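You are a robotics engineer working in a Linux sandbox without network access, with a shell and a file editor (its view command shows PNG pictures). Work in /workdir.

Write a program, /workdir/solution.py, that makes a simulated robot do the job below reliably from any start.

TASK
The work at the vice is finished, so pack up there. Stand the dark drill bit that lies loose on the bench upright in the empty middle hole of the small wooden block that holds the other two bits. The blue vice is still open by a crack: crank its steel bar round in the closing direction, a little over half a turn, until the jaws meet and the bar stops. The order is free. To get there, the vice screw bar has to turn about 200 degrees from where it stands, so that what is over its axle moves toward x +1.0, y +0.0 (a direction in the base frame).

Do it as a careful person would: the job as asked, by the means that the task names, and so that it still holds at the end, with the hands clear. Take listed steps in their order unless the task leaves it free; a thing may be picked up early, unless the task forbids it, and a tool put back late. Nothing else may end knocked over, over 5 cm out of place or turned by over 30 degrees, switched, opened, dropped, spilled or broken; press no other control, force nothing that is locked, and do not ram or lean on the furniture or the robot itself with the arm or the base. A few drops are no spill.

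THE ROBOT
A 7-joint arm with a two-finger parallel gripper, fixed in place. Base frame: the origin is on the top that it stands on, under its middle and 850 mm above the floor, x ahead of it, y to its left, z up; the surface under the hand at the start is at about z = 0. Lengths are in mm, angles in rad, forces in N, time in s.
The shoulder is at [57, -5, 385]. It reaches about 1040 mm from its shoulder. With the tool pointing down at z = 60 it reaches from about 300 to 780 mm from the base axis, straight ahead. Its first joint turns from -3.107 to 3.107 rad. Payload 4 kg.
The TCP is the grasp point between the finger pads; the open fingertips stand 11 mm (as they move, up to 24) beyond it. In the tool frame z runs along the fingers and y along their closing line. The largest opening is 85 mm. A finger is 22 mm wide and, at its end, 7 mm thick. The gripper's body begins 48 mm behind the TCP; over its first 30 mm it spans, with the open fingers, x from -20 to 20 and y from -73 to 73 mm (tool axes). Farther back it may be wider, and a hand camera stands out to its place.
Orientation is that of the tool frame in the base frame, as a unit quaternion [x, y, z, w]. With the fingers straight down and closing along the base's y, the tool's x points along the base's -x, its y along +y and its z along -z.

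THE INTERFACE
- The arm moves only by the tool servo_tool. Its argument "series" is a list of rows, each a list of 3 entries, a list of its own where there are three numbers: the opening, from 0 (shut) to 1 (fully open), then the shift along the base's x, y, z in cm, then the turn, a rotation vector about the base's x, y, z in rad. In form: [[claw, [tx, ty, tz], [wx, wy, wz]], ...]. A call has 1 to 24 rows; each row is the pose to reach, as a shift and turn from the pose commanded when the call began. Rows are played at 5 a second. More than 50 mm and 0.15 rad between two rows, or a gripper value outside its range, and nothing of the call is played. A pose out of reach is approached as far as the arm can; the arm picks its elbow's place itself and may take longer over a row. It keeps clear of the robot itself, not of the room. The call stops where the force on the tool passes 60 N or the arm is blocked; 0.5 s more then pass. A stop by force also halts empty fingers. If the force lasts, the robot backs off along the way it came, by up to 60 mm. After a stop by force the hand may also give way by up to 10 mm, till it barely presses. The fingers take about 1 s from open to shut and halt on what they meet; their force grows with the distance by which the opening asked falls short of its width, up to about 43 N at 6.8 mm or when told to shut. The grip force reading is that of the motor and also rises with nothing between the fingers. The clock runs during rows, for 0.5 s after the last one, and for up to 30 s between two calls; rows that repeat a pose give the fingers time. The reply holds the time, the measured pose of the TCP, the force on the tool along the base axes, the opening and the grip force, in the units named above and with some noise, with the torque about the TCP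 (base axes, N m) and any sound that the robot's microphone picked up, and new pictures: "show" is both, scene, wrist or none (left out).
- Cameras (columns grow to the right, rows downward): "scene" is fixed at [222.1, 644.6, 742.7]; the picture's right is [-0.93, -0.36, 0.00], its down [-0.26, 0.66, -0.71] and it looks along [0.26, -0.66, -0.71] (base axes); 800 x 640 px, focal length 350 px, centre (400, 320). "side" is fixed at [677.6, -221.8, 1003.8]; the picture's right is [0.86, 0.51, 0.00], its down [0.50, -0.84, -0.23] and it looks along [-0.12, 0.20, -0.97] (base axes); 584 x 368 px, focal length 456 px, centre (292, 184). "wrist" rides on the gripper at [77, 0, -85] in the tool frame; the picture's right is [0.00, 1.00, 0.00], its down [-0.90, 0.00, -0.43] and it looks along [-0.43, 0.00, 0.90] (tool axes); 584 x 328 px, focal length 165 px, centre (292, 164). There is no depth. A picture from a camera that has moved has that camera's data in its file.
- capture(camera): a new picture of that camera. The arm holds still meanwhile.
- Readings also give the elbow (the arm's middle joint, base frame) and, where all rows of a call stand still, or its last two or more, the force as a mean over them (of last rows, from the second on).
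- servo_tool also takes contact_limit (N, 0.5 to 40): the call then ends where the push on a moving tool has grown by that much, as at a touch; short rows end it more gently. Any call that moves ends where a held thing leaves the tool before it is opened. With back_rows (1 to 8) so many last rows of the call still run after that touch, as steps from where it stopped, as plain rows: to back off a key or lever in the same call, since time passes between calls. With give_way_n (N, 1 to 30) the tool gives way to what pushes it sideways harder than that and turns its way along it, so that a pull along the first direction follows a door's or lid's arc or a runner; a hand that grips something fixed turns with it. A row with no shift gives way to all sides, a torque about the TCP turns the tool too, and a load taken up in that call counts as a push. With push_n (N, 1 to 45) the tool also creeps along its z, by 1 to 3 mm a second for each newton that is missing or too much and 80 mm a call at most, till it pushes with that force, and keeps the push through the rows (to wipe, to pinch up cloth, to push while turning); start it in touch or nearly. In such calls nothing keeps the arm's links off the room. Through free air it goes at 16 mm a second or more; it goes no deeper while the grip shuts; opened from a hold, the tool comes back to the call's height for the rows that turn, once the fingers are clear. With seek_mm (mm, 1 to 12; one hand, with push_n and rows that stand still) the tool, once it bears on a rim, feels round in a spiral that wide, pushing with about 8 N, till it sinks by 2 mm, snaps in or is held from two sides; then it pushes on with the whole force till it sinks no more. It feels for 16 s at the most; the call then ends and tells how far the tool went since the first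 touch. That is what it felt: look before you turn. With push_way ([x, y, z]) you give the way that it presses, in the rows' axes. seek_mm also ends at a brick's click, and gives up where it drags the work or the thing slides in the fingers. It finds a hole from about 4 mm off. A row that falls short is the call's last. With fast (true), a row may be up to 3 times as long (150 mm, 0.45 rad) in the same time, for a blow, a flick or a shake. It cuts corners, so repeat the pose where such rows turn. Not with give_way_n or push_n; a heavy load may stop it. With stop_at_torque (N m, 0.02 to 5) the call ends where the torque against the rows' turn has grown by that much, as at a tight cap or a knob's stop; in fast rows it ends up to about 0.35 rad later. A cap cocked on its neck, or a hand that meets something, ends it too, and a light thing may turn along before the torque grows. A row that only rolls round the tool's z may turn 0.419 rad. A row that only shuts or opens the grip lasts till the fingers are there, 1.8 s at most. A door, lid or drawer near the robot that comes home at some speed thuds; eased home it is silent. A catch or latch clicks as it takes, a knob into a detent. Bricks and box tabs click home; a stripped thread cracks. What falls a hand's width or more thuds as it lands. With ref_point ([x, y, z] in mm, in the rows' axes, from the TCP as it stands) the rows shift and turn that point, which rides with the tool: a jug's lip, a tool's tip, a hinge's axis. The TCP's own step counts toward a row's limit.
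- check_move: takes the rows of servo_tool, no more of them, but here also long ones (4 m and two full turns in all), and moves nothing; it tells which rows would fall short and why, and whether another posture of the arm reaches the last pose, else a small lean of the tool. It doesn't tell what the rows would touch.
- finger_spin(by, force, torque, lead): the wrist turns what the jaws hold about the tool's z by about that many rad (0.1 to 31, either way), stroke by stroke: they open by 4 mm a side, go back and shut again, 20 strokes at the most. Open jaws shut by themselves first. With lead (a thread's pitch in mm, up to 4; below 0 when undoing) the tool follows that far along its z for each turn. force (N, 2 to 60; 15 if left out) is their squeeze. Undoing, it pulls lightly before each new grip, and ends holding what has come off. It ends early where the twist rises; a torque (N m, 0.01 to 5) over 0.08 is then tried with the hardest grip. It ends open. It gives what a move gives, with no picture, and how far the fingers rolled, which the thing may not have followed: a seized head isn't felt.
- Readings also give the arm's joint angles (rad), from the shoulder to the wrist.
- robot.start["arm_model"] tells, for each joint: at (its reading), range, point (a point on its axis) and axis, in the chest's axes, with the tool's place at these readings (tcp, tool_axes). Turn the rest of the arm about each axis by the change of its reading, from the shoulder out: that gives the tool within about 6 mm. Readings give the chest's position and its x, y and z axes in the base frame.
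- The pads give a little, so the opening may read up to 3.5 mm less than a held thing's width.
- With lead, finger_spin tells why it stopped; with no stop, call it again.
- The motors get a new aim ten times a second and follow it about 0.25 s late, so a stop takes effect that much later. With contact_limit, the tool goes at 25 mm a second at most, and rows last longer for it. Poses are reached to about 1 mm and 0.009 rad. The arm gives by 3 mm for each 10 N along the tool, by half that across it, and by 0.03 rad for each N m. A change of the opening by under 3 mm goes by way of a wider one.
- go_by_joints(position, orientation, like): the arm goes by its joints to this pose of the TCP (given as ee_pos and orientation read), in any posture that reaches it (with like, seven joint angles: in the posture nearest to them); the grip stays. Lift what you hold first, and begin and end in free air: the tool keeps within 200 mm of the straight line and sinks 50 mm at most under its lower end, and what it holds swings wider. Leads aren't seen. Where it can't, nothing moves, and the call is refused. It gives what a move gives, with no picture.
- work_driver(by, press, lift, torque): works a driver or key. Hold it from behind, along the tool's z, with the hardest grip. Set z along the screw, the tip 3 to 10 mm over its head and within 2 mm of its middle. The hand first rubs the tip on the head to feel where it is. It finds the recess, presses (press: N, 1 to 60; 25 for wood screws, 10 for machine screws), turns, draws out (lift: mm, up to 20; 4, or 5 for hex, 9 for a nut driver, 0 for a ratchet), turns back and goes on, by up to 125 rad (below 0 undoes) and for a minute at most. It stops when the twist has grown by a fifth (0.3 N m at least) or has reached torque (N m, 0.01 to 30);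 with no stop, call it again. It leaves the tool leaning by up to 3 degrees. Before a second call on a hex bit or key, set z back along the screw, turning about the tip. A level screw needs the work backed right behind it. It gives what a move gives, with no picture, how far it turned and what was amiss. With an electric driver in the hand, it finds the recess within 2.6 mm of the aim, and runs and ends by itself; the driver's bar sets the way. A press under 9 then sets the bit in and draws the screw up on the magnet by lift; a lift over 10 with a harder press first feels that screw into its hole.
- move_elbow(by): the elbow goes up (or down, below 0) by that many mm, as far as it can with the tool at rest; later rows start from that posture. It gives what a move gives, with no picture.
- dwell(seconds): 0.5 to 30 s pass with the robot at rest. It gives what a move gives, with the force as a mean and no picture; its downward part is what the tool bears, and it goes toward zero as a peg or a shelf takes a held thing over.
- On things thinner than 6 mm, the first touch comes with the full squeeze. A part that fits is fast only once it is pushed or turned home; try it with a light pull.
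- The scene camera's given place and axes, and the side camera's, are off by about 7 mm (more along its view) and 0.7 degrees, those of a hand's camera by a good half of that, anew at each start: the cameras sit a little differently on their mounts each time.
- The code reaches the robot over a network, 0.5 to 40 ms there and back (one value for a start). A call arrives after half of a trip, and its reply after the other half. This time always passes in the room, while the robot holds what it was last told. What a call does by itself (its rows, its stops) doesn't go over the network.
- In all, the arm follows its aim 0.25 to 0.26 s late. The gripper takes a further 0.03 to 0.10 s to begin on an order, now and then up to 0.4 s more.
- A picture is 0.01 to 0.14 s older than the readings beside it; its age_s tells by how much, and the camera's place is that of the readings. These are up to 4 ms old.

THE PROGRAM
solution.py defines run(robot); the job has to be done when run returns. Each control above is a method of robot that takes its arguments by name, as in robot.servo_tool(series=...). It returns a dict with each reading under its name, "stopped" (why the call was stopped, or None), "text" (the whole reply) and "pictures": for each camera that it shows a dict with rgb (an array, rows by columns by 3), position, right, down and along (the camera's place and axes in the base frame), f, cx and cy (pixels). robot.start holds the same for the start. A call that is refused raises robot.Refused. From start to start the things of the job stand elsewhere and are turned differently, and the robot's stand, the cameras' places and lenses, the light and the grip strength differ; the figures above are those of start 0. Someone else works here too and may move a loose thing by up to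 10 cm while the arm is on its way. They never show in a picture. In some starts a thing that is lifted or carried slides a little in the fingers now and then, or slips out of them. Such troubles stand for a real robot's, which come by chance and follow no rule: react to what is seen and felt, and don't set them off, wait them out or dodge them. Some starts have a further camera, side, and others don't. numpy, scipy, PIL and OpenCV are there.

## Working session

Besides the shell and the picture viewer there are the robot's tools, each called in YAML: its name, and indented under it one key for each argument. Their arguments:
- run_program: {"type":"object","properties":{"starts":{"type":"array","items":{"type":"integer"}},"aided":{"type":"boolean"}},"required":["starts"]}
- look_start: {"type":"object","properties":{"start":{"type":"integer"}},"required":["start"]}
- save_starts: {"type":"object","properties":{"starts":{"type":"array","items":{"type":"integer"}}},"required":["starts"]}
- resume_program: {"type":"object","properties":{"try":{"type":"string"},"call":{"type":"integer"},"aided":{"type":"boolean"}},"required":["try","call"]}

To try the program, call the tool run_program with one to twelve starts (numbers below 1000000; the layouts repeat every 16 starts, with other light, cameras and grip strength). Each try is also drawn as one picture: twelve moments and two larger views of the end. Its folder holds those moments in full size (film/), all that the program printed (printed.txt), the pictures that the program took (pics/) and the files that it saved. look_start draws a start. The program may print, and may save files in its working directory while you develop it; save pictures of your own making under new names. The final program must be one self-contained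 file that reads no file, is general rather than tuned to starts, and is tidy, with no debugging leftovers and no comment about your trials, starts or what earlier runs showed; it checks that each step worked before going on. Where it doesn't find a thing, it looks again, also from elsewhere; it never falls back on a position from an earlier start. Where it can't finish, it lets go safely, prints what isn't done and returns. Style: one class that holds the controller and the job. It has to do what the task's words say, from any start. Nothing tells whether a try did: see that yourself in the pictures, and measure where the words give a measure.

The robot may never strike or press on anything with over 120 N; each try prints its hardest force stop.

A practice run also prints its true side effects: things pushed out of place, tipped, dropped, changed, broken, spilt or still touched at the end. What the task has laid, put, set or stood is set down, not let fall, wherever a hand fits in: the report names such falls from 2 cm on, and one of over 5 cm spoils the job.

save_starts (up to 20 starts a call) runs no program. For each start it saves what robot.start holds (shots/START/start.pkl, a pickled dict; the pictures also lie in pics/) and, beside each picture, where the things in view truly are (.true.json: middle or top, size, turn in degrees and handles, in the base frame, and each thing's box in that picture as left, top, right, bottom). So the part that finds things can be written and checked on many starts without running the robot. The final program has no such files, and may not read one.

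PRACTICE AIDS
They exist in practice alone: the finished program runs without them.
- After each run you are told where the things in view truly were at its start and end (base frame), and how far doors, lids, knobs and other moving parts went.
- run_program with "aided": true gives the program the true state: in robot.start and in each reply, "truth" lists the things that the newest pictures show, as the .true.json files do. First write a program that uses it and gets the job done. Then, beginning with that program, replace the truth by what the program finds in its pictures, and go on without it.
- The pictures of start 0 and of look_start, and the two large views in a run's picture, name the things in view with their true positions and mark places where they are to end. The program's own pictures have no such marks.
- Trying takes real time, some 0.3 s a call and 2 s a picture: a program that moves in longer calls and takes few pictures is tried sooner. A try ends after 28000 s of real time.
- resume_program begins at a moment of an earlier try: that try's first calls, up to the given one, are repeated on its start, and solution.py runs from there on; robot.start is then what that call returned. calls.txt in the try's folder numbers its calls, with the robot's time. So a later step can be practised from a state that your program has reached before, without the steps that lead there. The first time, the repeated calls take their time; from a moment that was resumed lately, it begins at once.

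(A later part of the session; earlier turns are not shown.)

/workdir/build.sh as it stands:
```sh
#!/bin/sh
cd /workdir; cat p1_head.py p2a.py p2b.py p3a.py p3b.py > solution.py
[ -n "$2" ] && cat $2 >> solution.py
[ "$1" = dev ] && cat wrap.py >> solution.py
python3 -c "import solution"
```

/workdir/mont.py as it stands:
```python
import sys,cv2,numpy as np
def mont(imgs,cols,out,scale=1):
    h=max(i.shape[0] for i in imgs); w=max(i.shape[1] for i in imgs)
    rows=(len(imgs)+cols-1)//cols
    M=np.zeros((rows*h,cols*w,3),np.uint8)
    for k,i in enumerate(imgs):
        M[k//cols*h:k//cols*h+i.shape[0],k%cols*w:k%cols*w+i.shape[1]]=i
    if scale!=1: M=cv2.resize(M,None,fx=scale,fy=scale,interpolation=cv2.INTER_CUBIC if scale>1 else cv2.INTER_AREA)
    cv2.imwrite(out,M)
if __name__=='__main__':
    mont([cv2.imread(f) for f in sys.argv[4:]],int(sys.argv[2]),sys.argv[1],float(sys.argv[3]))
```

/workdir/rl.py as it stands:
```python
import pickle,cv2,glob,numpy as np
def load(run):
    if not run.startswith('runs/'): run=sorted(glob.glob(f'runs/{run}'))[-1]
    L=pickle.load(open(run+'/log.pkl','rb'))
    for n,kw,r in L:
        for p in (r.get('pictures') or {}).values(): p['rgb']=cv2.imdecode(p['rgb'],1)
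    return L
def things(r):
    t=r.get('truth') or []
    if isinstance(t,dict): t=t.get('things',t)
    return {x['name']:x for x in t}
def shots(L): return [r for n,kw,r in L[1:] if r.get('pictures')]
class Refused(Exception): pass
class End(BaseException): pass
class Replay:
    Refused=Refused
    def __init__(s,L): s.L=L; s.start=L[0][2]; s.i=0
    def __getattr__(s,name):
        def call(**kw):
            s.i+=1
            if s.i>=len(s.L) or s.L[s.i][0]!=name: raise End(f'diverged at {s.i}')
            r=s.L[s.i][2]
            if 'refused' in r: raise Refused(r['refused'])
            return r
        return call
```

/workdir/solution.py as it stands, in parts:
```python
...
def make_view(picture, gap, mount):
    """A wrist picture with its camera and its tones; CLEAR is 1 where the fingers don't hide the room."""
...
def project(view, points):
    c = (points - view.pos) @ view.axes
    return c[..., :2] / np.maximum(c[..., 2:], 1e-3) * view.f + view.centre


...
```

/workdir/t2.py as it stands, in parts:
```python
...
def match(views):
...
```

run_program:
  starts: [0,2,3,6,7,9]
  aided: true

```text
start 0: the program ran to its end; ended at 317 s after 289 calls; force stops 0; side effects: none; picture: runs/016_start0/film.png
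truly, at the start (base frame, mm): medium drill bit middle [651.0, -28.0, 3.0], turned 180.0 degrees; bit block slot top [574.0, -346.0, 7.0], turned 117.0 degrees; vice screw bar middle [830.0, 198.0, 46.0], turned to 200.0 degrees (shut 0.0, open 200.0); timber batten middle [520.0, 50.0, 20.0], turned -178.0 degrees; marked pine block middle [500.0, -140.0, 18.0], turned -176.0 degrees; vice jaw middle [830.0, 124.0, 70.0], slid to 3.3 (shut 0.0, open 80.0); rusty steel plate middle [760.0, -160.0, 6.0], turned 175.0 degrees; thick drill bit middle [555.0, -308.0, 61.0], turned 117.0 degrees; wire wheel middle [700.0, -280.0, 25.0], turned -180.0 degrees
truly, at the end (base frame, mm): medium drill bit middle [573.0, -347.0, 55.0], turned -116.0 degrees; bit block slot top [573.0, -346.0, 7.0], turned 116.0 degrees; vice screw bar middle [830.0, 195.0, 46.0], turned to 0.0 degrees (shut 0.0, open 200.0); thick drill bit middle [555.0, -309.0, 61.0], turned 116.0 degrees; drill bit block middle [573.0, -346.0, 15.0], turned 116.0 degrees; white rag middle [486.0, -551.0, 22.0], its own corners [[598.0, -547.0, 3.0], [503.0, -629.0, 4.0], [364.0, -618.0, 3.0], [451.0, -438.0, 3.0]], 31% lying open; wire wheel middle [700.0, -280.0, 25.0], turned -180.0 degrees; cardboard box lid middle [265.0, -248.0, 76.0], turned -175.0 degrees; marked pine block middle [500.0, -140.0, 18.0], turned -176.0 degrees; sealed battery middle [247.0, -492.0, 48.0], turned -179.0 degrees; polystyrene block middle [552.0, -704.0, 67.0], turned -157.0 degrees; eye bolt middle [785.0, -265.0, 4.0], turned -75.0 degrees; coach bolt middle [820.0, -350.0, 12.0], turned -20.0 degrees; mower battery middle [217.0, -625.0, 79.0], turned -178.0 degrees; rusty steel plate middle [760.0, -160.0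, 6.0], turned 175.0 degrees
truly, parts that move: vice screw bar turns from 0 (shut) to 200 (open) degrees: 200 at the start, -0 to 200 on the way, 0 at the end; vice jaw slides from 0 (shut) to 80 (open) mm: 3.3 at the start, 0 to 3.3 on the way, 0 at the end; drill chuck turns from 0 (shut) to 360 (open) degrees: 0 at the start, 0 to 0 on the way, 0 at the end
Trying again: the bit isn't in the fingers.
The vice is shut.
The bit stands in its hole.

start 2: the program ran to its end; ended at 562 s after 418 calls; force stops 0; side effects: none; picture: runs/016_start2/film.png
truly, at the start (base frame, mm): medium drill bit middle [651.0, -28.0, 3.0], turned 180.0 degrees; bit block slot top [689.0, -494.0, 7.0], turned 8.0 degrees; vice screw bar middle [830.0, 198.0, 46.0], turned to 200.0 degrees (shut 0.0, open 200.0); timber batten middle [520.0, 50.0, 20.0], turned -178.0 degrees; marked pine block middle [500.0, -140.0, 18.0], turned -176.0 degrees; rusty steel plate middle [760.0, -160.0, 6.0], turned 175.0 degrees; wire wheel middle [700.0, -280.0, 25.0], turned 180.0 degrees; vice jaw middle [830.0, 123.0, 70.0], slid to 3.3 (shut 0.0, open 80.0); eye bolt middle [785.0, -265.0, 4.0], turned -75.0 degrees; cardboard box lid middle [265.0, -248.0, 76.0], turned -175.0 degrees
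truly, at the end (base frame, mm): medium drill bit middle [651.0, -28.0, 3.0], turned 180.0 degrees; bit block slot top [689.0, -494.0, 7.0], turned 8.0 degrees; vice screw bar middle [830.0, 195.0, 46.0], turned to 0.2 degrees (shut 0.0, open 200.0); cardboard box lid middle [265.0, -248.0, 76.0], turned -175.0 degrees; sealed battery middle [247.0, -492.0, 48.0], turned -179.0 degrees; white rag middle [486.0, -551.0, 22.0], its own corners [[598.0, -547.0, 3.0], [503.0, -629.0, 4.0], [364.0, -619.0, 3.0], [451.0, -438.0, 3.0]], 31% lying open; marked pine block middle [500.0, -140.0, 18.0], turned -176.0 degrees; wire wheel middle [700.0, -280.0, 25.0], turned 180.0 degrees; drill bit block middle [689.0, -494.0, 15.0], turned 8.0 degrees; thick drill bit middle [730.0, -488.0, 61.0], turned 8.0 degrees; mower battery middle [217.0, -625.0, 79.0], turned -179.0 degrees; drill chuck middle [90.0, -254.0, 36.0], turned to 0.0 degrees (shut 0.0, open 360.0); polystyrene block middle [552.0, -704.0, 67.0], turned -157.0 degrees; drill plug middle [92.0, -193.0, 21.0], turned 32.0 degrees; eye bolt middle [785.0, -265.0, 4.0], turned -75.0 degrees
truly, parts that move: vice screw bar turns from 0 (shut) to 200 (open) degrees: 200 at the start, 0 to 200 on the way, 0.2 at the end; vice jaw slides from 0 (shut) to 80 (open) mm: 3.3 at the start, 0 to 3.3 on the way, 0 at the end; drill chuck turns from 0 (shut) to 360 (open) degrees: 0 at the start, 0 to 0 on the way, 0 at the end
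Trying again: a place can't be looked at.
Trying again: a place can't be looked at.
Trying again: a place can't be looked at.
Trying again: a place can't be looked at.
Trying again: a place can't be looked at.
Trying again: a place can't be looked at.
Trying again: a place can't be looked at.
Trying again: a place can't be looked at.
Trying again: a place can't be looked at.
Trying again: a place can't be looked at.
Trying again: a place can't be looked at.
Trying again: a place can't be looked at.
Trying again: a place can't be looked at.
Trying again: a place can't be looked at.
Trying again: a place can't be looked at.
Trying again: a place can't be looked at.
Trying again: a place can't be looked at.
Trying again: a place can't be looked at.
Trying again: a place can't be looked at.
Trying again: a place can't be looked at.
Trying again: a place can't be looked at.
Trying again: a place can't be looked at.
Trying again: a place can't be looked at.
Trying again: a place can't be looked at.
The vice is shut.
Not done: the bit doesn't stand in its hole.

start 3: the program ran to its end; ended at 3641 s after 3422 calls; force stops 1, the hardest at 60 N; side effects: none; picture: runs/016_start3/film.png
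truly, at the start (base frame, mm): medium drill bit middle [601.0, -28.0, 3.0], turned 180.0 degrees; bit block slot top [467.0, -305.0, 7.0], turned -14.0 degrees; vice screw bar middle [780.0, 198.0, 46.0], turned to 200.0 degrees (shut 0.0, open 200.0); timber batten middle [470.0, 50.0, 20.0], turned -178.0 degrees; vice jaw middle [780.0, 123.0, 70.0], slid to 3.3 (shut 0.0, open 80.0); marked pine block middle [450.0, -140.0, 18.0], turned -176.0 degrees; rusty steel plate middle [710.0, -160.0, 6.0], turned 175.0 degrees
truly, at the end (base frame, mm): medium drill bit middle [468.0, -303.0, 55.0], turned -31.0 degrees; bit block slot top [467.0, -304.0, 7.0], turned -14.0 degrees; vice screw bar middle [780.0, 195.0, 46.0], turned to 0.0 degrees (shut 0.0, open 200.0); timber batten middle [470.0, 50.0, 20.0], turned -178.0 degrees; vice jaw middle [780.0, 120.0, 70.0], slid to 0.0 (shut 0.0, open 80.0); marked pine block middle [450.0, -140.0, 18.0], turned -176.0 degrees
truly, parts that move: vice screw bar turns from 0 (shut) to 200 (open) degrees: 200 at the start, -0 to 200 on the way, 0 at the end; vice jaw slides from 0 (shut) to 80 (open) mm: 3.3 at the start, 0 to 3.3 on the way, 0 at the end; drill chuck turns from 0 (shut) to 360 (open) degrees: 0 at the start, 0 to 0 on the way, 0 at the end; battery carry handle turns from 0 (shut) to 95 (open) degrees: -0 at the start, -0 to -0 on the way, -0 at the end; grey terminal lid turns from 0 (shut) to 100 (open) degrees: -0 at the start, -0 to -0 on the way, -0 at the end; cream charger black clamp lever turns from 0 (shut) to 28 (open) degrees: -0 at the start, -0 to -0 on the way, -0 at the end
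Trying again: the bit isn't in the fingers.
Trying again: the bit isn't in the fingers.
Trying again: the bit isn't in the fingers.
Trying again: there is no room for the fingers round the bit.
Trying again: there is no room for the fingers round the bit.
Trying again: there is no room for the fingers round the bit.
Trying again: a place can't be looked at.
Trying again: there is no room for the fingers round the bit.
Trying again: a place can't be looked at.
Trying again: a place can't be looked at.
Trying again: a place can't be looked at.
Trying again: there is no room for the fingers round the bit.
Trying again: a place can't be looked at.
Trying again: a place can't be looked at.
Trying again: a place can't be looked at.
Trying again: a place can't be looked at.
Trying again: a place can't be looked at.
Trying again: a place can't be looked at.
Trying again: a place can't be looked at.
The vice is shut.
Not done: the bit doesn't stand in its hole.

start 6: the program ran to its end; ended at 543 s after 457 calls; force stops 0; side effects: none; picture: runs/016_start6/film.png
truly, at the start (base frame, mm): medium drill bit middle [601.0, -28.0, 3.0], turned 180.0 degrees; bit block slot top [437.0, -287.0, 7.0], turned 157.0 degrees; vice screw bar middle [780.0, 198.0, 46.0], turned to 200.0 degrees (shut 0.0, open 200.0); timber batten middle [470.0, 50.0, 20.0], turned -178.0 degrees
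truly, at the end (base frame, mm): medium drill bit middle [437.0, -286.0, 55.0], turned -15.0 degrees; bit block slot top [437.0, -286.0, 7.0], turned 157.0 degrees; vice screw bar middle [780.0, 195.0, 46.0], turned to 0.1 degrees (shut 0.0, open 200.0); thick drill bit middle [398.0, -270.0, 61.0], turned 157.0 degrees; thin drill bit middle [476.0, -303.0, 49.0], turned 157.0 degrees; drill bit block middle [437.0, -286.0, 15.0], turned 157.0 degrees; cardboard box lid middle [215.0, -248.0, 76.0], turned -175.0 degrees; white rag middle [436.0, -551.0, 22.0], its own corners [[548.0, -547.0, 3.0], [453.0, -629.0, 4.0], [314.0, -619.0, 3.0], [401.0, -438.0, 3.0]], 31% lying open; marked pine block middle [450.0, -140.0, 18.0], turned -176.0 degrees; sealed battery middle [197.0, -492.0, 48.0], turned -179.0 degrees; wire wheel middle [650.0, -280.0, 25.0], turned 180.0 degrees; mower battery middle [167.0, -625.0, 79.0], turned -179.0 degrees; polystyrene block middle [502.0, -704.0, 67.0], turned -157.0 degrees; eye bolt middle [735.0, -265.0, 4.0], turned -75.0 degrees; coach bolt middle [770.0, -350.0, 12.0], turned -20.0 degrees; drill chuck middle [40.0, -254.0, 36.0], turned to 0.0 degrees (shut 0.0, open 360.0)
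truly, parts that move: vice screw bar turns from 0 (shut) to 200 (open) degrees: 200 at the start, 0.1 to 200 on the way, 0.1 at the end; vice jaw slides from 0 (shut) to 80 (open) mm: 3.3 at the start, 0 to 3.3 on the way, 0 at the end; drill chuck turns from 0 (shut) to 360 (open) degrees: 0 at the start, 0 to 0 on the way, 0 at the end; battery carry handle turns from 0 (shut) to 95 (open) degrees: -0 at the start, -0 to -0 on the way, -0 at the end
Trying again: there is no room for the fingers round the bit.
The vice is shut.
The bit stands in its hole.

start 7: the program ran to its end; ended at 372 s after 424 calls; force stops 0; side effects: none; picture: runs/016_start7/film.png
truly, at the start (base frame, mm): medium drill bit middle [601.0, -28.0, 3.0], turned 180.0 degrees; bit block slot top [612.0, -453.0, 7.0], turned -120.0 degrees; vice screw bar middle [780.0, 198.0, 46.0], turned to 200.0 degrees (shut 0.0, open 200.0); timber batten middle [470.0, 50.0, 20.0], turned -178.0 degrees; vice jaw middle [780.0, 123.0, 70.0], slid to 3.3 (shut 0.0, open 80.0); marked pine block middle [450.0, -140.0, 18.0], turned -176.0 degrees; rusty steel plate middle [710.0, -160.0, 6.0], turned 175.0 degrees
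truly, at the end (base frame, mm): medium drill bit middle [601.0, -28.0, 3.0], turned 180.0 degrees; bit block slot top [612.0, -453.0, 7.0], turned -120.0 degrees; vice screw bar middle [780.0, 195.0, 46.0], turned to 0.2 degrees (shut 0.0, open 200.0); thick drill bit middle [591.0, -490.0, 61.0], turned -120.0 degrees; drill bit block middle [612.0, -453.0, 15.0], turned -120.0 degrees; white rag middle [436.0, -551.0, 22.0], its own corners [[548.0, -547.0, 3.0], [453.0, -629.0, 4.0], [314.0, -619.0, 3.0], [401.0, -438.0, 3.0]], 31% lying open; wire wheel middle [650.0, -280.0, 25.0], turned 180.0 degrees; coach bolt middle [770.0, -350.0, 12.0], turned -20.0 degrees; eye bolt middle [735.0, -265.0, 4.0], turned -75.0 degrees; polystyrene block middle [502.0, -704.0, 67.0], turned -157.0 degrees; marked pine block middle [450.0, -140.0, 18.0], turned -176.0 degrees; rusty steel plate middle [710.0, -160.0, 6.0], turned 175.0 degrees; cardboard box lid middle [215.0, -248.0, 76.0], turned -175.0 degrees; sealed battery middle [197.0, -492.0, 48.0], turned -179.0 degrees; bolt middle [840.0, -260.0, 9.0], turned -152.0 degrees; mower battery middle [167.0, -625.0, 79.0], turned -179.0 degrees
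truly, parts that move: vice screw bar turns from 0 (shut) to 200 (open) degrees: 200 at the start, -0 to 200 on the way, 0.2 at the end; vice jaw slides from 0 (shut) to 80 (open) mm: 3.3 at the start, 0 to 3.3 on the way, 0 at the end
Trying again: a place can't be looked at.
Trying again: a place can't be looked at.
Trying again: a place can't be looked at.
Trying again: a place can't be looked at.
Trying again: a place can't be looked at.
Trying again: a place can't be looked at.
Trying again: a place can't be looked at.
Trying again: a place can't be looked at.
Trying again: a place can't be looked at.
Trying again: a place can't be looked at.
Trying again: a place can't be looked at.
Trying again: a place can't be looked at.
Trying again: a place can't be looked at.
Trying again: a place can't be looked at.
Trying again: a place can't be looked at.
Trying again: a place can't be looked at.
Trying again: a place can't be looked at.
Trying again: a place can't be looked at.
Trying again: a place can't be looked at.
Trying again: a place can't be looked at.
Trying again: a place can't be looked at.
Trying again: a place can't be looked at.
Trying again: a place can't be looked at.
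Trying again: a place can't be looked at.
The vice is shut.
Not done: the bit doesn't stand in its hole.

start 9: the program ran to its end; ended at 281 s after 226 calls; force stops 0; side effects: none; picture: runs/016_start9/film.png
truly, at the start (base frame, mm): medium drill bit middle [601.0, -28.0, 3.0], turned 180.0 degrees; bit block slot top [445.0, -325.0, 7.0], turned 163.0 degrees; vice screw bar middle [780.0, 198.0, 46.0], turned to 200.0 degrees (shut 0.0, open 200.0); timber batten middle [470.0, 50.0, 20.0], turned -178.0 degrees; vice jaw middle [780.0, 124.0, 70.0], slid to 3.3 (shut 0.0, open 80.0)
truly, at the end (base frame, mm): medium drill bit middle [446.0, -324.0, 55.0], turned -9.0 degrees; bit block slot top [447.0, -325.0, 7.0], turned 163.0 degrees; vice screw bar middle [780.0, 195.0, 46.0], turned to 0.1 degrees (shut 0.0, open 200.0); thick drill bit middle [406.0, -313.0, 61.0], turned 163.0 degrees; thin drill bit middle [487.0, -337.0, 49.0], turned 163.0 degrees; drill bit block middle [447.0, -325.0, 15.0], turned 163.0 degrees; white rag middle [436.0, -551.0, 22.0], its own corners [[548.0, -547.0, 3.0], [453.0, -629.0, 4.0], [314.0, -618.0, 3.0], [401.0, -438.0, 3.0]], 31% lying open; sealed battery middle [197.0, -492.0, 48.0], turned -179.0 degrees; cardboard box lid middle [215.0, -248.0, 76.0], turned -175.0 degrees; marked pine block middle [450.0, -140.0, 18.0], turned -176.0 degrees; wire wheel middle [650.0, -280.0, 25.0], turned -180.0 degrees; polystyrene block middle [502.0, -704.0, 67.0], turned -157.0 degrees; mower battery middle [167.0, -625.0, 79.0], turned -178.0 degrees; coach bolt middle [770.0, -350.0, 12.0], turned -20.0 degrees; eye bolt middle [735.0, -265.0, 4.0], turned -75.0 degrees; rusty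 steel plate middle [710.0, -160.0, 6.0], turned 175.0 degrees
truly, parts that move: vice screw bar turns from 0 (shut) to 200 (open) degrees: 200 at the start, 0 to 200 on the way, 0.1 at the end; vice jaw slides from 0 (shut) to 80 (open) mm: 3.3 at the start, 0 to 3.3 on the way, 0 at the end; drill chuck turns from 0 (shut) to 360 (open) degrees: 0 at the start, 0 to 0 on the way, 0 at the end
The vice is shut.
The bit stands in its hole.
```

```bash
cd /workdir; cat > sn.py <<'EOF'
import sys,re,glob
# show notes: run [from [to]] ; drops noise
f=sorted(glob.glob(f'runs/{sys.argv[1]}'))[-1]+'/notes.txt'
a=int(sys.argv[2]) if len(sys.argv)>2 else 0; b=int(sys.argv[3]) if len(sys.argv)>3 else 10**9
skip=sys.argv[4].split(',') if len(sys.argv)>4 else []
for l in open(f):
    m=re.match(r'#(\d+) (\w+)',l)
    if m and (not a<=int(m[1])<=b or m[2] in skip): continue
    l=re.sub(r' V:\S+','',l) if m and m[2] not in('turn_ball','crank','close_vice') else l
    l=re.sub(r' F\[.*?\]','',l) if m and m[2] not in('turn_ball','touch') else l
    l=l.replace('stopped in row','sr').replace('.0,',',').replace('.0]',']')
    print(l.rstrip()[:210])
EOF
python3 sn.py 016_start3 40 900 turn_ball,touch,unwind,overhang,choose_rest,let_go,find_box,fit_foot,fit_hole | head -90
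```

```text
#46 find_vice {hub=(779.8,199.5,47.4) bearing=-0.03 angle=18.87 turned=0.00}  | p(661.8,309.1,144.6,180.1,-33.5) g85.4 q6=0.2  T:[601, -28, 3] 180.0 90
#68 crank [146.83 False]  | p(797.3,198.6,200.4,180,-32.5) g35.8 q6=0.5  T:[601, -28, 3] 180.0 90 V:50.4
#81 refit_bar [(779.8,197.1,47.4) 49.24]
#81 close_vice False  | p(662.9,307.6,144.8,179.8,-33.5) g35.8 q6=0.2  T:[601, -28, 3] 180.0 90 V:50.4
#99 crank [52.83 True]  | p(668.5,196.7,200.3,179.7,-36.7) g36.2 q6=0.1  T:[601, -28, 3] 180.0 90 V:-0.0
#113 refit_bar [(779.8,196.3,47.4) -0.20]
#113 close_vice True  | p(663,305.9,143.9,180.1,-33.6) g36.2 q6=0.2  T:[601, -28, 3] 180.0 90 V:-0.0
#127 standing_looks -0.05
#127 standing_looks 0.53
#127 standing_looks -0.02
#127 check_block False  | p(446.9,-384.8,178.8,256.4,-14.8) g15.9 q6=1.2  T:[601, -28, 3] 180.0 90
#136 loose_bits [{centre=(600.6,-36.1,1.8) axis=(-0.04,1.00,-0.01) score=0.39} {centre=(790.6,-0.52,26.5) axis=(0.79,0.03,-0.61) score=0.34} {centre=(707.7,-122.3,8.3) axis=(-1.00,0.05,-0.05) score=0.30} {centr
#145 loose_bits [{centre=(600.3,-28.1,2.8) axis=(-0.05,1.00,-0.01) score=0.58} {centre=(600.8,-33.7,0.69) axis=(-0.03,1.00,-0.03) score=0.56} {centre=(600.9,-40.6,1.1) axis=(-0.02,1.00,-0.00) score=0.55} {centr
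#145 examine {centre=(600.3,-27.6,2.8) axis=(-0.05,1.00,-0.01) score=0.58}  | p(648.4,14.9,107.9,92.1,0.97) g15.9 q6=0.9  T:[601, -28, 3] 180.0 90
#145 choose_pinch [(599.4,-12.6,2.7,93.1,0.00) 1 15.00 0.00]  | p(648.4,14.9,107.9,92.1,0.97) g15.9 q6=0.9  T:[601, -28, 3] 180.0 90
#156 lay_ready None  | p(492.2,-89.2,88.7,94.5,0.08) g16.1 q6=0.5  T:[493, -103, 38] -176.0 90
#170 standing_looks -0.08
#170 standing_looks 0.55
#170 standing_looks -0.03
#170 check_block False  | p(448,-385.7,177.2,256.4,-14.7) g16.1 q6=1.2  T:[493, -103, 38] -176.0 90
#188 loose_bits [{centre=(492.6,-107,37.9) axis=(-0.06,1.00,0.07) score=0.70} {centre=(493.2,-117.9,37.3) axis=(-0.08,0.97,0.22) score=0.62} {centre=(493.8,-124.2,35.6) axis=(-0.07,0.96,0.28) score=0.56} {centr
#188 examine {centre=(492.3,-102,38.3) axis=(-0.06,1.00,0.07) score=0.70}  | p(538.7,-50.8,144.1,94.2,0.90) g16.1 q6=0.7  T:[493, -103, 38] -176.0 90
#194 take_by_tip None  | p(489.4,-60.2,45.4,93.6,-49.9) g5.4 q6=0.6  T:[492, -104, 38] -177.0 91
#195 bring_to_block !Setback("the bit isn't in the fingers")  | p(489.1,-77.3,107.8,93.6,-21.3) g0.2 q6=0.4 sr 7: the held thi T:[489, -102, 38] -178.0 90
#195 insert !Setback("the bit isn't in the fingers")  | p(489.1,-77.3,107.8,93.6,-21.3) g0.2 q6=0.4 sr 7: the held thi T:[489, -102, 38] -178.0 90
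#211 standing_looks -0.07
#211 standing_looks 0.54
#211 standing_looks -0.03
#211 check_block False  | p(445.9,-386,177.9,256.2,-15.1) g16.3 q6=1.2  T:[489, -102, 38] -178.0 90
#236 loose_bits [{centre=(488.1,-102.4,36.7) axis=(-0.05,1.00,-0.03) score=0.70} {centre=(488.4,-99.4,37.1) axis=(-0.07,1.00,-0.04) score=0.67} {centre=(489.1,-113.6,38.8) axis=(-0.01,0.97,0.25) score=0.52} {ce
#245 loose_bits [{centre=(487.8,-102.6,36.9) axis=(-0.06,1.00,-0.02) score=0.70} {centre=(488.4,-110.7,36.3) axis=(-0.03,0.99,-0.17) score=0.61} {centre=(488.9,-121.8,36.1) axis=(-0.03,0.97,0.26) score=0.55} {c
#245 examine {centre=(487.7,-100.6,36.9) axis=(-0.06,1.00,-0.02) score=0.70}  | p(536.5,-51.7,143.2,93,0.97) g16.3 q6=0.7  T:[489, -102, 38] -178.0 90
#251 take_by_tip None  | p(485.4,-58.8,45.1,93.4,-50.1) g5.7 q6=0.6  T:[488, -102, 38] -176.0 91
#252 bring_to_block !Setback("the bit isn't in the fingers")  | p(486.7,-94.9,131.6,93.8,-1.9) g0.1 q6=0.5 sr 10: the held th T:[540, -51, 3] -111.0 90
#252 insert !Setback("the bit isn't in the fingers")  | p(486.7,-94.9,131.6,93.8,-1.9) g0.1 q6=0.5 sr 10: the held th T:[540, -51, 3] -111.0 90
#268 standing_looks -0.05
#268 standing_looks 0.56
#268 standing_looks -0.04
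#268 check_block False  | p(446.8,-385.9,178.4,256.6,-14.6) g16.1 q6=1.2  T:[540, -51, 3] -111.0 90
#293 loose_bits [{centre=(536.2,-51.4,2.8) axis=(-0.93,0.37,-0.02) score=0.66} {centre=(527.4,-47.5,0.40) axis=(-0.91,0.41,-0.05) score=0.52} {centre=(505.8,-37.6,1.7) axis=(-0.90,0.44,0.02) score=0.39} {centre
#302 loose_bits [{centre=(538,-52.5,2.5) axis=(-0.93,0.36,-0.01) score=0.71} {centre=(530.4,-49,0.81) axis=(-0.91,0.41,-0.02) score=0.58} {centre=(563.6,14.2,1.2) axis=(1.00,0.09,0.02) score=0.41} {centre=(541.
#302 examine {centre=(537.5,-52.3,2.5) axis=(-0.93,0.36,-0.01) score=0.71}  | p(510.2,12.8,109.3,158.4,0.94) g16.1 q6=0.6  T:[540, -51, 3] -111.0 90
#302 choose_pinch [(523.6,-46.8,2.3,158.6,0.00) 1 15.00 0.00]  | p(510.2,12.8,109.3,158.4,0.94) g16.1 q6=0.6  T:[540, -51, 3] -111.0 90
#314 lay_ready None  | p(491.3,-89.6,90.3,94.5,0.41) g15.9 q6=0.5  T:[492, -105, 38] -176.0 90
#328 standing_looks -0.08
#328 standing_looks 0.61
#328 standing_looks -0.04
#328 check_block False  | p(447.4,-384.9,178.3,256.4,-14.8) g15.9 q6=1.2  T:[492, -105, 38] -176.0 90
#346 loose_bits [{centre=(491.8,-104.3,36.9) axis=(-0.09,0.99,-0.09) score=0.71} {centre=(493.7,-127.6,35.4) axis=(-0.07,0.96,0.29) score=0.52} {centre=(513.5,-182,51.3) axis=(0.82,-0.05,-0.57) score=0.31} {cen
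#346 examine {centre=(491.6,-102.8,36.7) axis=(-0.09,0.99,-0.09) score=0.71}  | p(538,-50.4,143.9,94.5,0.97) g15.9 q6=0.7  T:[492, -105, 38] -176.0 90
#352 take_by_tip None  | p(488.5,-61.8,45.3,94.9,-50.0) g5.7 q6=0.6  T:[492, -105, 38] -175.0 91
#354 choose_heading 261.33  | p(496.1,-155.4,145.7,94.9,40.0) g5.7 q6=1.2  T:[496, -147, 102] 162.0 1
#356 bring_to_block !Setback("the bit isn't in the fingers")  | p(464.8,-251.1,146.5,261.3,39.8) g0.3 q6=1.2  T:[462, -289, 33] -5.0 90
#356 insert !Setback("the bit isn't in the fingers")  | p(464.8,-251.1,146.5,261.3,39.8) g0.3 q6=1.2  T:[462, -289, 33] -5.0 90
#371 standing_looks -0.08
#371 standing_looks 0.55
#371 standing_looks -0.02
#371 check_block False  | p(446.9,-384.6,177.4,256.2,-15.0) g16.1 q6=1.3  T:[462, -289, 33] -4.0 90
#396 loose_bits [{centre=(461.3,-288.2,31.4) axis=(0.06,1.00,0.05) score=0.66} {centre=(462.9,-267.1,31.1) axis=(0.06,0.92,0.38) score=0.42} {centre=(464.4,-331.7,30.5) axis=(-0.97,0.24,-0.08) score=0.28} {cent
#405 loose_bits [{centre=(462.2,-280.5,31.2) axis=(0.05,1.00,-0.03) score=0.66} {centre=(461.8,-284.7,30.2) axis=(0.08,0.99,0.11) score=0.65} {centre=(463,-261.4,32.1) axis=(0.00,1.00,0.00) score=0.50} {centre=
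#405 examine {centre=(461.9,-286.5,31.4) axis=(-0.05,-1.00,0.03) score=0.66}  | p(513.8,-242.5,138.9,86.3,0.98) g16.1 q6=0.8  T:[462, -289, 33] -4.0 90
#405 choose_pinch [(463.3,-256.6,30.4,87.3,-0.00) -1 -30.00 -0.00]  | p(513.8,-242.5,138.9,86.3,0.98) g16.1 q6=0.8  T:[462, -289, 33] -4.0 90
#420 lay_ready None  | p(493.5,-132.2,90.1,274.3,0.08) g16.2 q6=0.8  T:[491, -100, 38] -175.0 90
#433 standing_looks -0.07
#433 standing_looks 0.57
#433 standing_looks -0.03
#433 check_block False  | p(447.3,-385.1,178.9,256.7,-14.6) g16.2 q6=1.3  T:[491, -100, 38] -175.0 90
#451 loose_bits [{centre=(490.6,-98.4,38.5) axis=(-0.09,0.99,-0.11) score=0.70} {centre=(492.9,-127.9,39.9) axis=(-0.08,0.97,-0.23) score=0.47} {centre=(514.7,-181.5,53.5) axis=(0.81,-0.05,-0.59) score=0.31} {c
#451 examine {centre=(490.1,-93,37.9) axis=(-0.09,0.99,-0.11) score=0.70}  | p(537.6,-51.4,143.3,93.8,1.3) g16.2 q6=0.7  T:[491, -100, 38] -175.0 90
#451 choose_pinch [(488.7,-78.1,36.3,95.4,0.00) 1 15.00 0.00]  | p(537.6,-51.4,143.3,93.8,1.3) g16.2 q6=0.7  T:[491, -100, 38] -175.0 90
#462 lay_ready None  | p(491,-88.2,88.6,94.3,0.00) g16.0 q6=0.5  T:[493, -110, 38] -176.0 90
#476 standing_looks -0.08
#476 standing_looks 0.51
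#476 standing_looks -0.04
#476 check_block False  | p(446.3,-385.8,178.1,256.7,-14.7) g16.0 q6=1.3  T:[493, -110, 38] -176.0 90
#494 loose_bits [{centre=(492.7,-111.9,37.7) axis=(-0.08,1.00,0.06) score=0.68} {centre=(493.2,-115.2,36.9) axis=(-0.07,0.99,0.14) score=0.67} {centre=(494.6,-131.9,36.1) axis=(-0.07,0.95,0.29) score=0.50} {cen
#494 examine {centre=(492.4,-107.9,38.0) axis=(-0.08,1.00,0.06) score=0.68}  | p(537.4,-51,144.1,94.1,1.3) g16.0 q6=0.7  T:[493, -110, 38] -176.0 90
#502 take_by_tip None  | p(488.7,-61.5,44.7,95.1,-50.1) g5.5 q6=0.6  T:[493, -110, 38] -175.0 90
#504 choose_heading 261.51  | p(497.2,-162.2,151.5,95.2,40.5) g5.5 q6=1.3  T:[496, -154, 103] 163.0 2
#508 bring_to_block (453.9,-302.3,45,261.5,40.2)  | p(454.8,-295.4,139.2,261.6,40.0) g5.5 q6=1.2  T:[454, -303, 90] -31.0 1
#510 aim_at_hole (466.6,-305.5,30,261.5,37.7)  | p(455.7,-294.9,125.8,261.6,40.3) g5.5 q6=1.2  T:[454, -303, 77] -31.0 2
#513 probe True  | p(468.5,-298.9,104.1,261.5,37.4) g5.5 q6=1.1 sr 7: the force on T:[468, -304, 55] -31.0 1
#515 insert None  | p(473.7,-262.7,152.3,261.6,37.8) g15.9 q6=1.2  T:[468, -303, 55] -31.0 0
#528 standing_looks -0.03
#528 standing_looks 0.60
#528 standing_looks 0.18
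#528 check_block False  | p(447,-384.9,178.1,255.9,-15.0) g15.9 q6=1.3  T:[468, -303, 55] -31.0 0
#553 loose_bits [{centre=(476.1,-189.7,1.3) axis=(0.99,0.13,0.01) score=0.27}]  | p(454.9,-197.8,173.5,96.8,-22.1) g15.9 q6=0.5  T:[468, -303, 55] -31.0 0
#563 loose_bits [{centre=(494.1,-192.7,22.9) axis=(0.99,0.10,0.08) score=0.37} {centre=(501.7,-191.6,22.4) axis=(0.99,0.10,-0.04) score=0.35}]  | p(421.4,-146.5,107.5,187.6,1.3) g15.9 q6=0.6  T:[468, -303, 55] 
#571 loose_bits [{centre=(497.2,-192.4,22.0) axis=(0.99,0.10,0.08) score=0.33} {centre=(484.3,-192.3,20.9) axis=(0.98,0.08,0.20) score=0.28} {centre=(442.5,-196,18.0) axis=(0.99,0.07,-0.09) score=0.25}]  | p(44Exception ignored on flushing sys.stdout:
BrokenPipeError: [Errno 32] Broken pipe
```

```bash
cd /workdir && for r in 016_start0 016_start6 016_start9 016_start3; do echo $r; grep -B1 "check_block" runs/$r/notes.txt | grep -v '^--' | paste - - | sed -E 's/ \| p.*T:/ T:/' | awk '{print $1,$3,$6,$7,$8,$9}' | head -12 | tr '\n' ';'; echo; done; python3 sn.py 016_start6 195 460 turn_ball,touch,unwind,overhang,choose_rest,let_go,find_box,fit_foot,fit_hole,standing_looks | cut -c1-170; grep -c . runs/016_start3/notes.txt; grep -n "force" runs/016_start3/notes.txt | grep -v "sr\|the force on" | head
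```

```text
016_start0
#123 -0.05 False T:[651.0, -28.0, 3.0];#166 -0.03 False T:[652.0, -40.0, 3.0];#228 -0.02 False T:[542.0, -105.0, 38.0];#288 0.33 True T:[573.0, -347.0, 55.0];
016_start6
#128 -0.07 False T:[601.0, -28.0, 3.0];#174 -0.06 False T:[494.0, -103.0, 38.0];#225 0.18 False T:[437.0, -286.0, 55.0];#456 0.21 True T:[437.0, -286.0, 55.0];
016_start9
#127 -0.04 False T:[601.0, -28.0, 3.0];#171 -0.05 False T:[493.0, -102.0, 38.0];#225 0.25 True T:[446.0, -324.0, 55.0];
016_start3
#127 -0.02 False T:[601.0, -28.0, 3.0];#170 -0.03 False T:[493.0, -103.0, 38.0];#211 -0.03 False T:[489.0, -102.0, 38.0];#268 -0.04 False T:[540.0, -51.0, 3.0];#328 -0.04 False T:[492.0, -105.0, 38.0];#371 -0.02 False T:[462.0, -289.0, 33.0];#433 -0.03 False T:[491.0, -100.0, 38.0];#476 -0.04 False T:[493.0, -110.0, 38.0];#528 0.18 False T:[468.0, -303.0, 55.0];#736 0.14 False T:[468.0, -303.0, 55.0];#986 0.11 False T:[468.0, -303.0, 55.0];#1169 0.17 False T:[468.0, -303.0, 55.0];
#199 take_by_tip None  | p(492,-60.2,45.5,93.4,-50.1) g5.5 q6=0.6  T:[495, -103, 38] -177.0 91
#201 choose_heading 231.69  | p(497.2,-155.3,146.4,93.5,39.7) g5.5 q6=1.2  T:[497, -148, 104] -153.0 1
#205 bring_to_block (449.1,-292.5,45,231.7,39.6)  | p(453.4,-287.2,133.4,232,39.5) g5.5 q6=1.3  T:[449, -292, 91] -15.0 1
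#207 aim_at_hole (437.1,-287.1,30,231.7,39.9)  | p(453.4,-287.1,119.7,231.5,39.5) g5.5 q6=1.3  T:[449, -292, 77] -15.0 1
#210 probe True  | p(441.1,-280.8,97.8,231.4,40.0) g5.5 q6=1.2 sr 7: the force on T:[437, -287, 55] -15.0 1
#212 insert None  | p(464.9,-249.7,144.4,231.4,39.7) g15.7 q6=1.3  T:[437, -286, 55] -15.0 0
#225 check_block False  | p(404.4,-364,178.2,246.8,-14.8) g15.7 q6=1.1  T:[437, -286, 55] -15.0 0
#250 loose_bits [{centre=(457.3,-443.9,12.3) axis=(-0.45,0.67,0.59) score=0.27}]  | p(424.1,-179.2,171.8,96.4,-22.6) g15.7 q6=0.4  T:[437, -286, 55] -15.0 0
#259 loose_bits [{centre=(459.4,-443.1,14.6) axis=(-0.88,0.47,-0.07) score=0.29}]  | p(473,-375.5,118.5,123.5,0.97) g15.7 q6=0.8  T:[437, -286, 55] -15.0 0
#267 loose_bits [{centre=(456.5,-441.1,14.3) axis=(-0.86,0.49,-0.15) score=0.26}]  | p(439.8,-375.9,122.1,152.1,0.97) g15.7 q6=0.8  T:[437, -286, 55] -15.0 0
#267 examine {centre=(463.8,-445.3,15.6) axis=(0.86,-0.49,0.15) score=0.26}  | p(439.8,-375.9,122.1,152.1,0.97) g15.7 q6=0.8  T:[437, -286, 55] -15.0 0
#289 survey None  | p(599.6,-176.2,204.9,90.1,-8.1) g85.3 q6=1.1  T:[437, -286, 55] -15.0 0
#289 loose_bits [{centre=(420.6,2.3,29.9) axis=(1.00,0.01,-0.05) score=0.35} {centre=(726.4,193.1,57.2) axis=(0.97,0.05,-0.26) score=0.32} {centre=(432.7,-426.7,14.0) axi
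#298 loose_bits [{centre=(436.5,4.5,20.1) axis=(0.98,0.04,0.21) score=0.33} {centre=(480,5.9,22.2) axis=(0.99,0.03,-0.13) score=0.33} {centre=(411.6,3.5,18.7) axis=(1.00,
#298 examine {centre=(440.9,4.7,21.0) axis=(-0.98,-0.04,-0.21) score=0.33}  | p(372.8,52.8,136.8,180.5,0.69) g16.4 q6=0.4  T:[437, -286, 55] -15.0 0
#307 loose_bits [{centre=(801.1,104.3,32.4) axis=(0.90,-0.12,-0.42) score=0.41} {centre=(784.2,195.5,47.5) axis=(1.00,0.00,-0.06) score=0.35} {centre=(707.5,106,38.1) axi
#315 loose_bits [{centre=(690,100.3,16.4) axis=(0.90,0.14,0.41) score=0.45} {centre=(720.4,106.3,47.6) axis=(0.96,0.01,0.29) score=0.41} {centre=(826,201.3,22.8) axis=(1.
#323 loose_bits [{centre=(731.4,197.6,14.9) axis=(0.99,0.08,-0.12) score=0.38} {centre=(737.4,81,27.4) axis=(0.82,0.22,0.52) score=0.35}]  | p(633.9,142.6,122.7,188.9,1.2
#323 examine None  | p(633.9,142.6,122.7,188.9,1.2) g16.4 q6=1.0  T:[437, -286, 55] -15.0 0
#333 loose_bits [{centre=(454.3,-440.4,14.9) axis=(-0.86,0.48,-0.17) score=0.32} {centre=(453.6,-465.6,26.5) axis=(0.70,0.43,0.58) score=0.31}]  | p(418.2,-358.3,120.5,14
#341 loose_bits [{centre=(458.3,-462.4,34.0) axis=(0.58,0.41,0.70) score=0.29} {centre=(438.3,-431,14.9) axis=(-0.83,0.53,-0.18) score=0.26} {centre=(444.1,-471.9,19.9) a
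#350 loose_bits [{centre=(461.6,-444.2,15.5) axis=(-0.84,0.48,-0.26) score=0.30}]  | p(526.4,-475.1,139.4,35.9,1.3) g16.4 q6=1.4  T:[437, -286, 55] -15.0 0
#350 examine None  | p(526.4,-475.1,139.4,35.9,1.3) g16.4 q6=1.4  T:[437, -286, 55] -15.0 0
#372 survey None  | p(586.4,-420.2,218.7,230.1,-15.1) g84.7 q6=1.4  T:[437, -286, 55] -15.0 0
#372 loose_bits [{centre=(448.1,-469.6,21.1) axis=(0.65,0.43,0.63) score=0.34} {centre=(736.2,196.3,44.3) axis=(-0.94,-0.01,0.33) score=0.33} {centre=(439.4,-431.5,14.2) 
#384 loose_bits [{centre=(452.2,-471.4,43.2) axis=(0.51,0.54,-0.67) score=0.27}]  | p(515.4,-484.2,127.7,33.7,0.98) g15.9 q6=1.2  T:[437, -286, 55] -15.0 0
#392 loose_bits [{centre=(386.9,-516.4,33.5) axis=(-0.80,0.10,-0.60) score=0.38} {centre=(461.6,-460.3,30.3) axis=(0.78,0.51,0.37) score=0.28} {centre=(436.9,-432.6,17.9)
#401 loose_bits [{centre=(425.3,-518.4,43.1) axis=(0.68,-0.14,-0.72) score=0.32} {centre=(445.4,-524.6,29.2) axis=(-0.94,0.20,0.26) score=0.27} {centre=(466.7,-458.6,38.2
#401 examine None  | p(344.5,-461,138.8,173.3,0.79) g15.9 q6=0.8  T:[437, -286, 55] -15.0 0
#411 loose_bits [{centre=(786.2,104.3,46.6) axis=(0.85,0.10,0.52) score=0.41} {centre=(696.5,102.5,42.4) axis=(0.81,0.18,0.56) score=0.32} {centre=(774.7,196.3,45.6) axis
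#419 loose_bits [{centre=(728.8,92.2,15.7) axis=(0.99,0.06,0.14) score=0.36} {centre=(825.5,198.8,36.5) axis=(0.63,0.17,-0.76) score=0.32} {centre=(831.8,102.4,51.4) axis
#427 loose_bits [{centre=(736,204.1,25.7) axis=(-0.96,0.18,-0.23) score=0.30} {centre=(770.9,92.4,22.4) axis=(0.85,0.13,0.50) score=0.29} {centre=(710.8,98,41.4) axis=(0.
#427 examine None  | p(676.9,139.4,121.5,183.3,1.0) g15.9 q6=1.1  T:[437, -286, 55] -15.0 0
#437 loose_bits []  | p(423.2,-363.9,120.9,149.3,1.0) g15.9 q6=0.7  T:[437, -286, 55] -15.0 0
#437 examine None  | p(423.2,-363.9,120.9,149.3,1.0) g15.9 q6=0.7  T:[437, -286, 55] -15.0 0
#437 choose_pinch [(426.2,4.1,17.9,182.2,-12.2) 1 15.00 -12.18]  | p(423.2,-363.9,120.9,149.3,1.0) g15.9 q6=0.7  T:[437, -286, 55] -15.0 0
#442 lay_ready !Setback('there is no room for the fingers round the bit')  | p(421.1,3.6,65.9,182.3,-12.1) g15.9 q6=-0.2 sr 8: the force on T:[437, -286, 55] -15.0 0
#456 check_block True  | p(402.8,-361.3,178.3,246.3,-14.9) g15.9 q6=1.0  T:[437, -286, 55] -15.0 0
797
```

```bash
cd /workdir && cat > t12.py <<'EOF'
from rl import *
from solution import *
import re,pickle,sys
# collect check_block views
out=[]
for run in sys.argv[1:]:
    L=load(run); N=open(f'runs/{run}/notes.txt').read()
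    mount=np.array(eval(re.search(r'calibrate (\(.*?\))',N)[1]))
    k=0
    for m in re.finditer(r'#(\d+) check_block (True|False)',N):
        end=int(m[1]); idx=[i for i in range(end,0,-1) if L[i][2].get('pictures')][:3][::-1]
        T=things(L[idx[0]][2]); 
        bit=T.get('medium drill bit'); st=bool(bit and bit['centre'][2]==55 and bit['tilt']<5)
        k+=1
        if k>9: break
        out.append(dict(run=run,end=end,mount=mount,pics=[(L[i][2]['pictures']['wrist'],L[i][2]['finger_gap']) for i in idx],block=T['drill bit block'],st=st,bit=bit))
pickle.dump(out,open('/tmp/S.pkl','wb'))
print([(o['run'][-2:],o['end'],o['st']) for o in out])
from mont import mont
ims=[]
done=set()
for o in out:
    if o['st'] and o['run'] not in done:
        done.add(o['run'])
        for p,g in o['pics']:
            v=make_view(p,g,o['mount']); x,y=project(v,np.array([*o['block']['centre'][:2],50.])).astype(int)
            ims.append(cv2.resize(cv2.getRectSubPix(v.rgb.astype('uint8')[...,::-1],(130,90),(int(x),int(y))),None,fx=3,fy=3,interpolation=cv2.INTER_CUBIC))
mont(ims,3,'v/a.png')
EOF
./build.sh; python3 t12.py 016_start0 016_start6 016_start9 016_start3 013_start5
```

```text
[('t0', 123, False), ('t0', 166, False), ('t0', 228, False), ('t0', 288, True), ('t6', 128, False), ('t6', 174, False), ('t6', 225, True), ('t6', 456, True), ('t9', 127, False), ('t9', 171, False), ('t9', 225, True), ('t3', 127, False), ('t3', 170, False), ('t3', 211, False), ('t3', 268, False), ('t3', 328, False), ('t3', 371, False), ('t3', 433, False), ('t3', 476, False), ('t3', 528, True), ('t5', 171, False), ('t5', 214, False), ('t5', 295, True)]
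```

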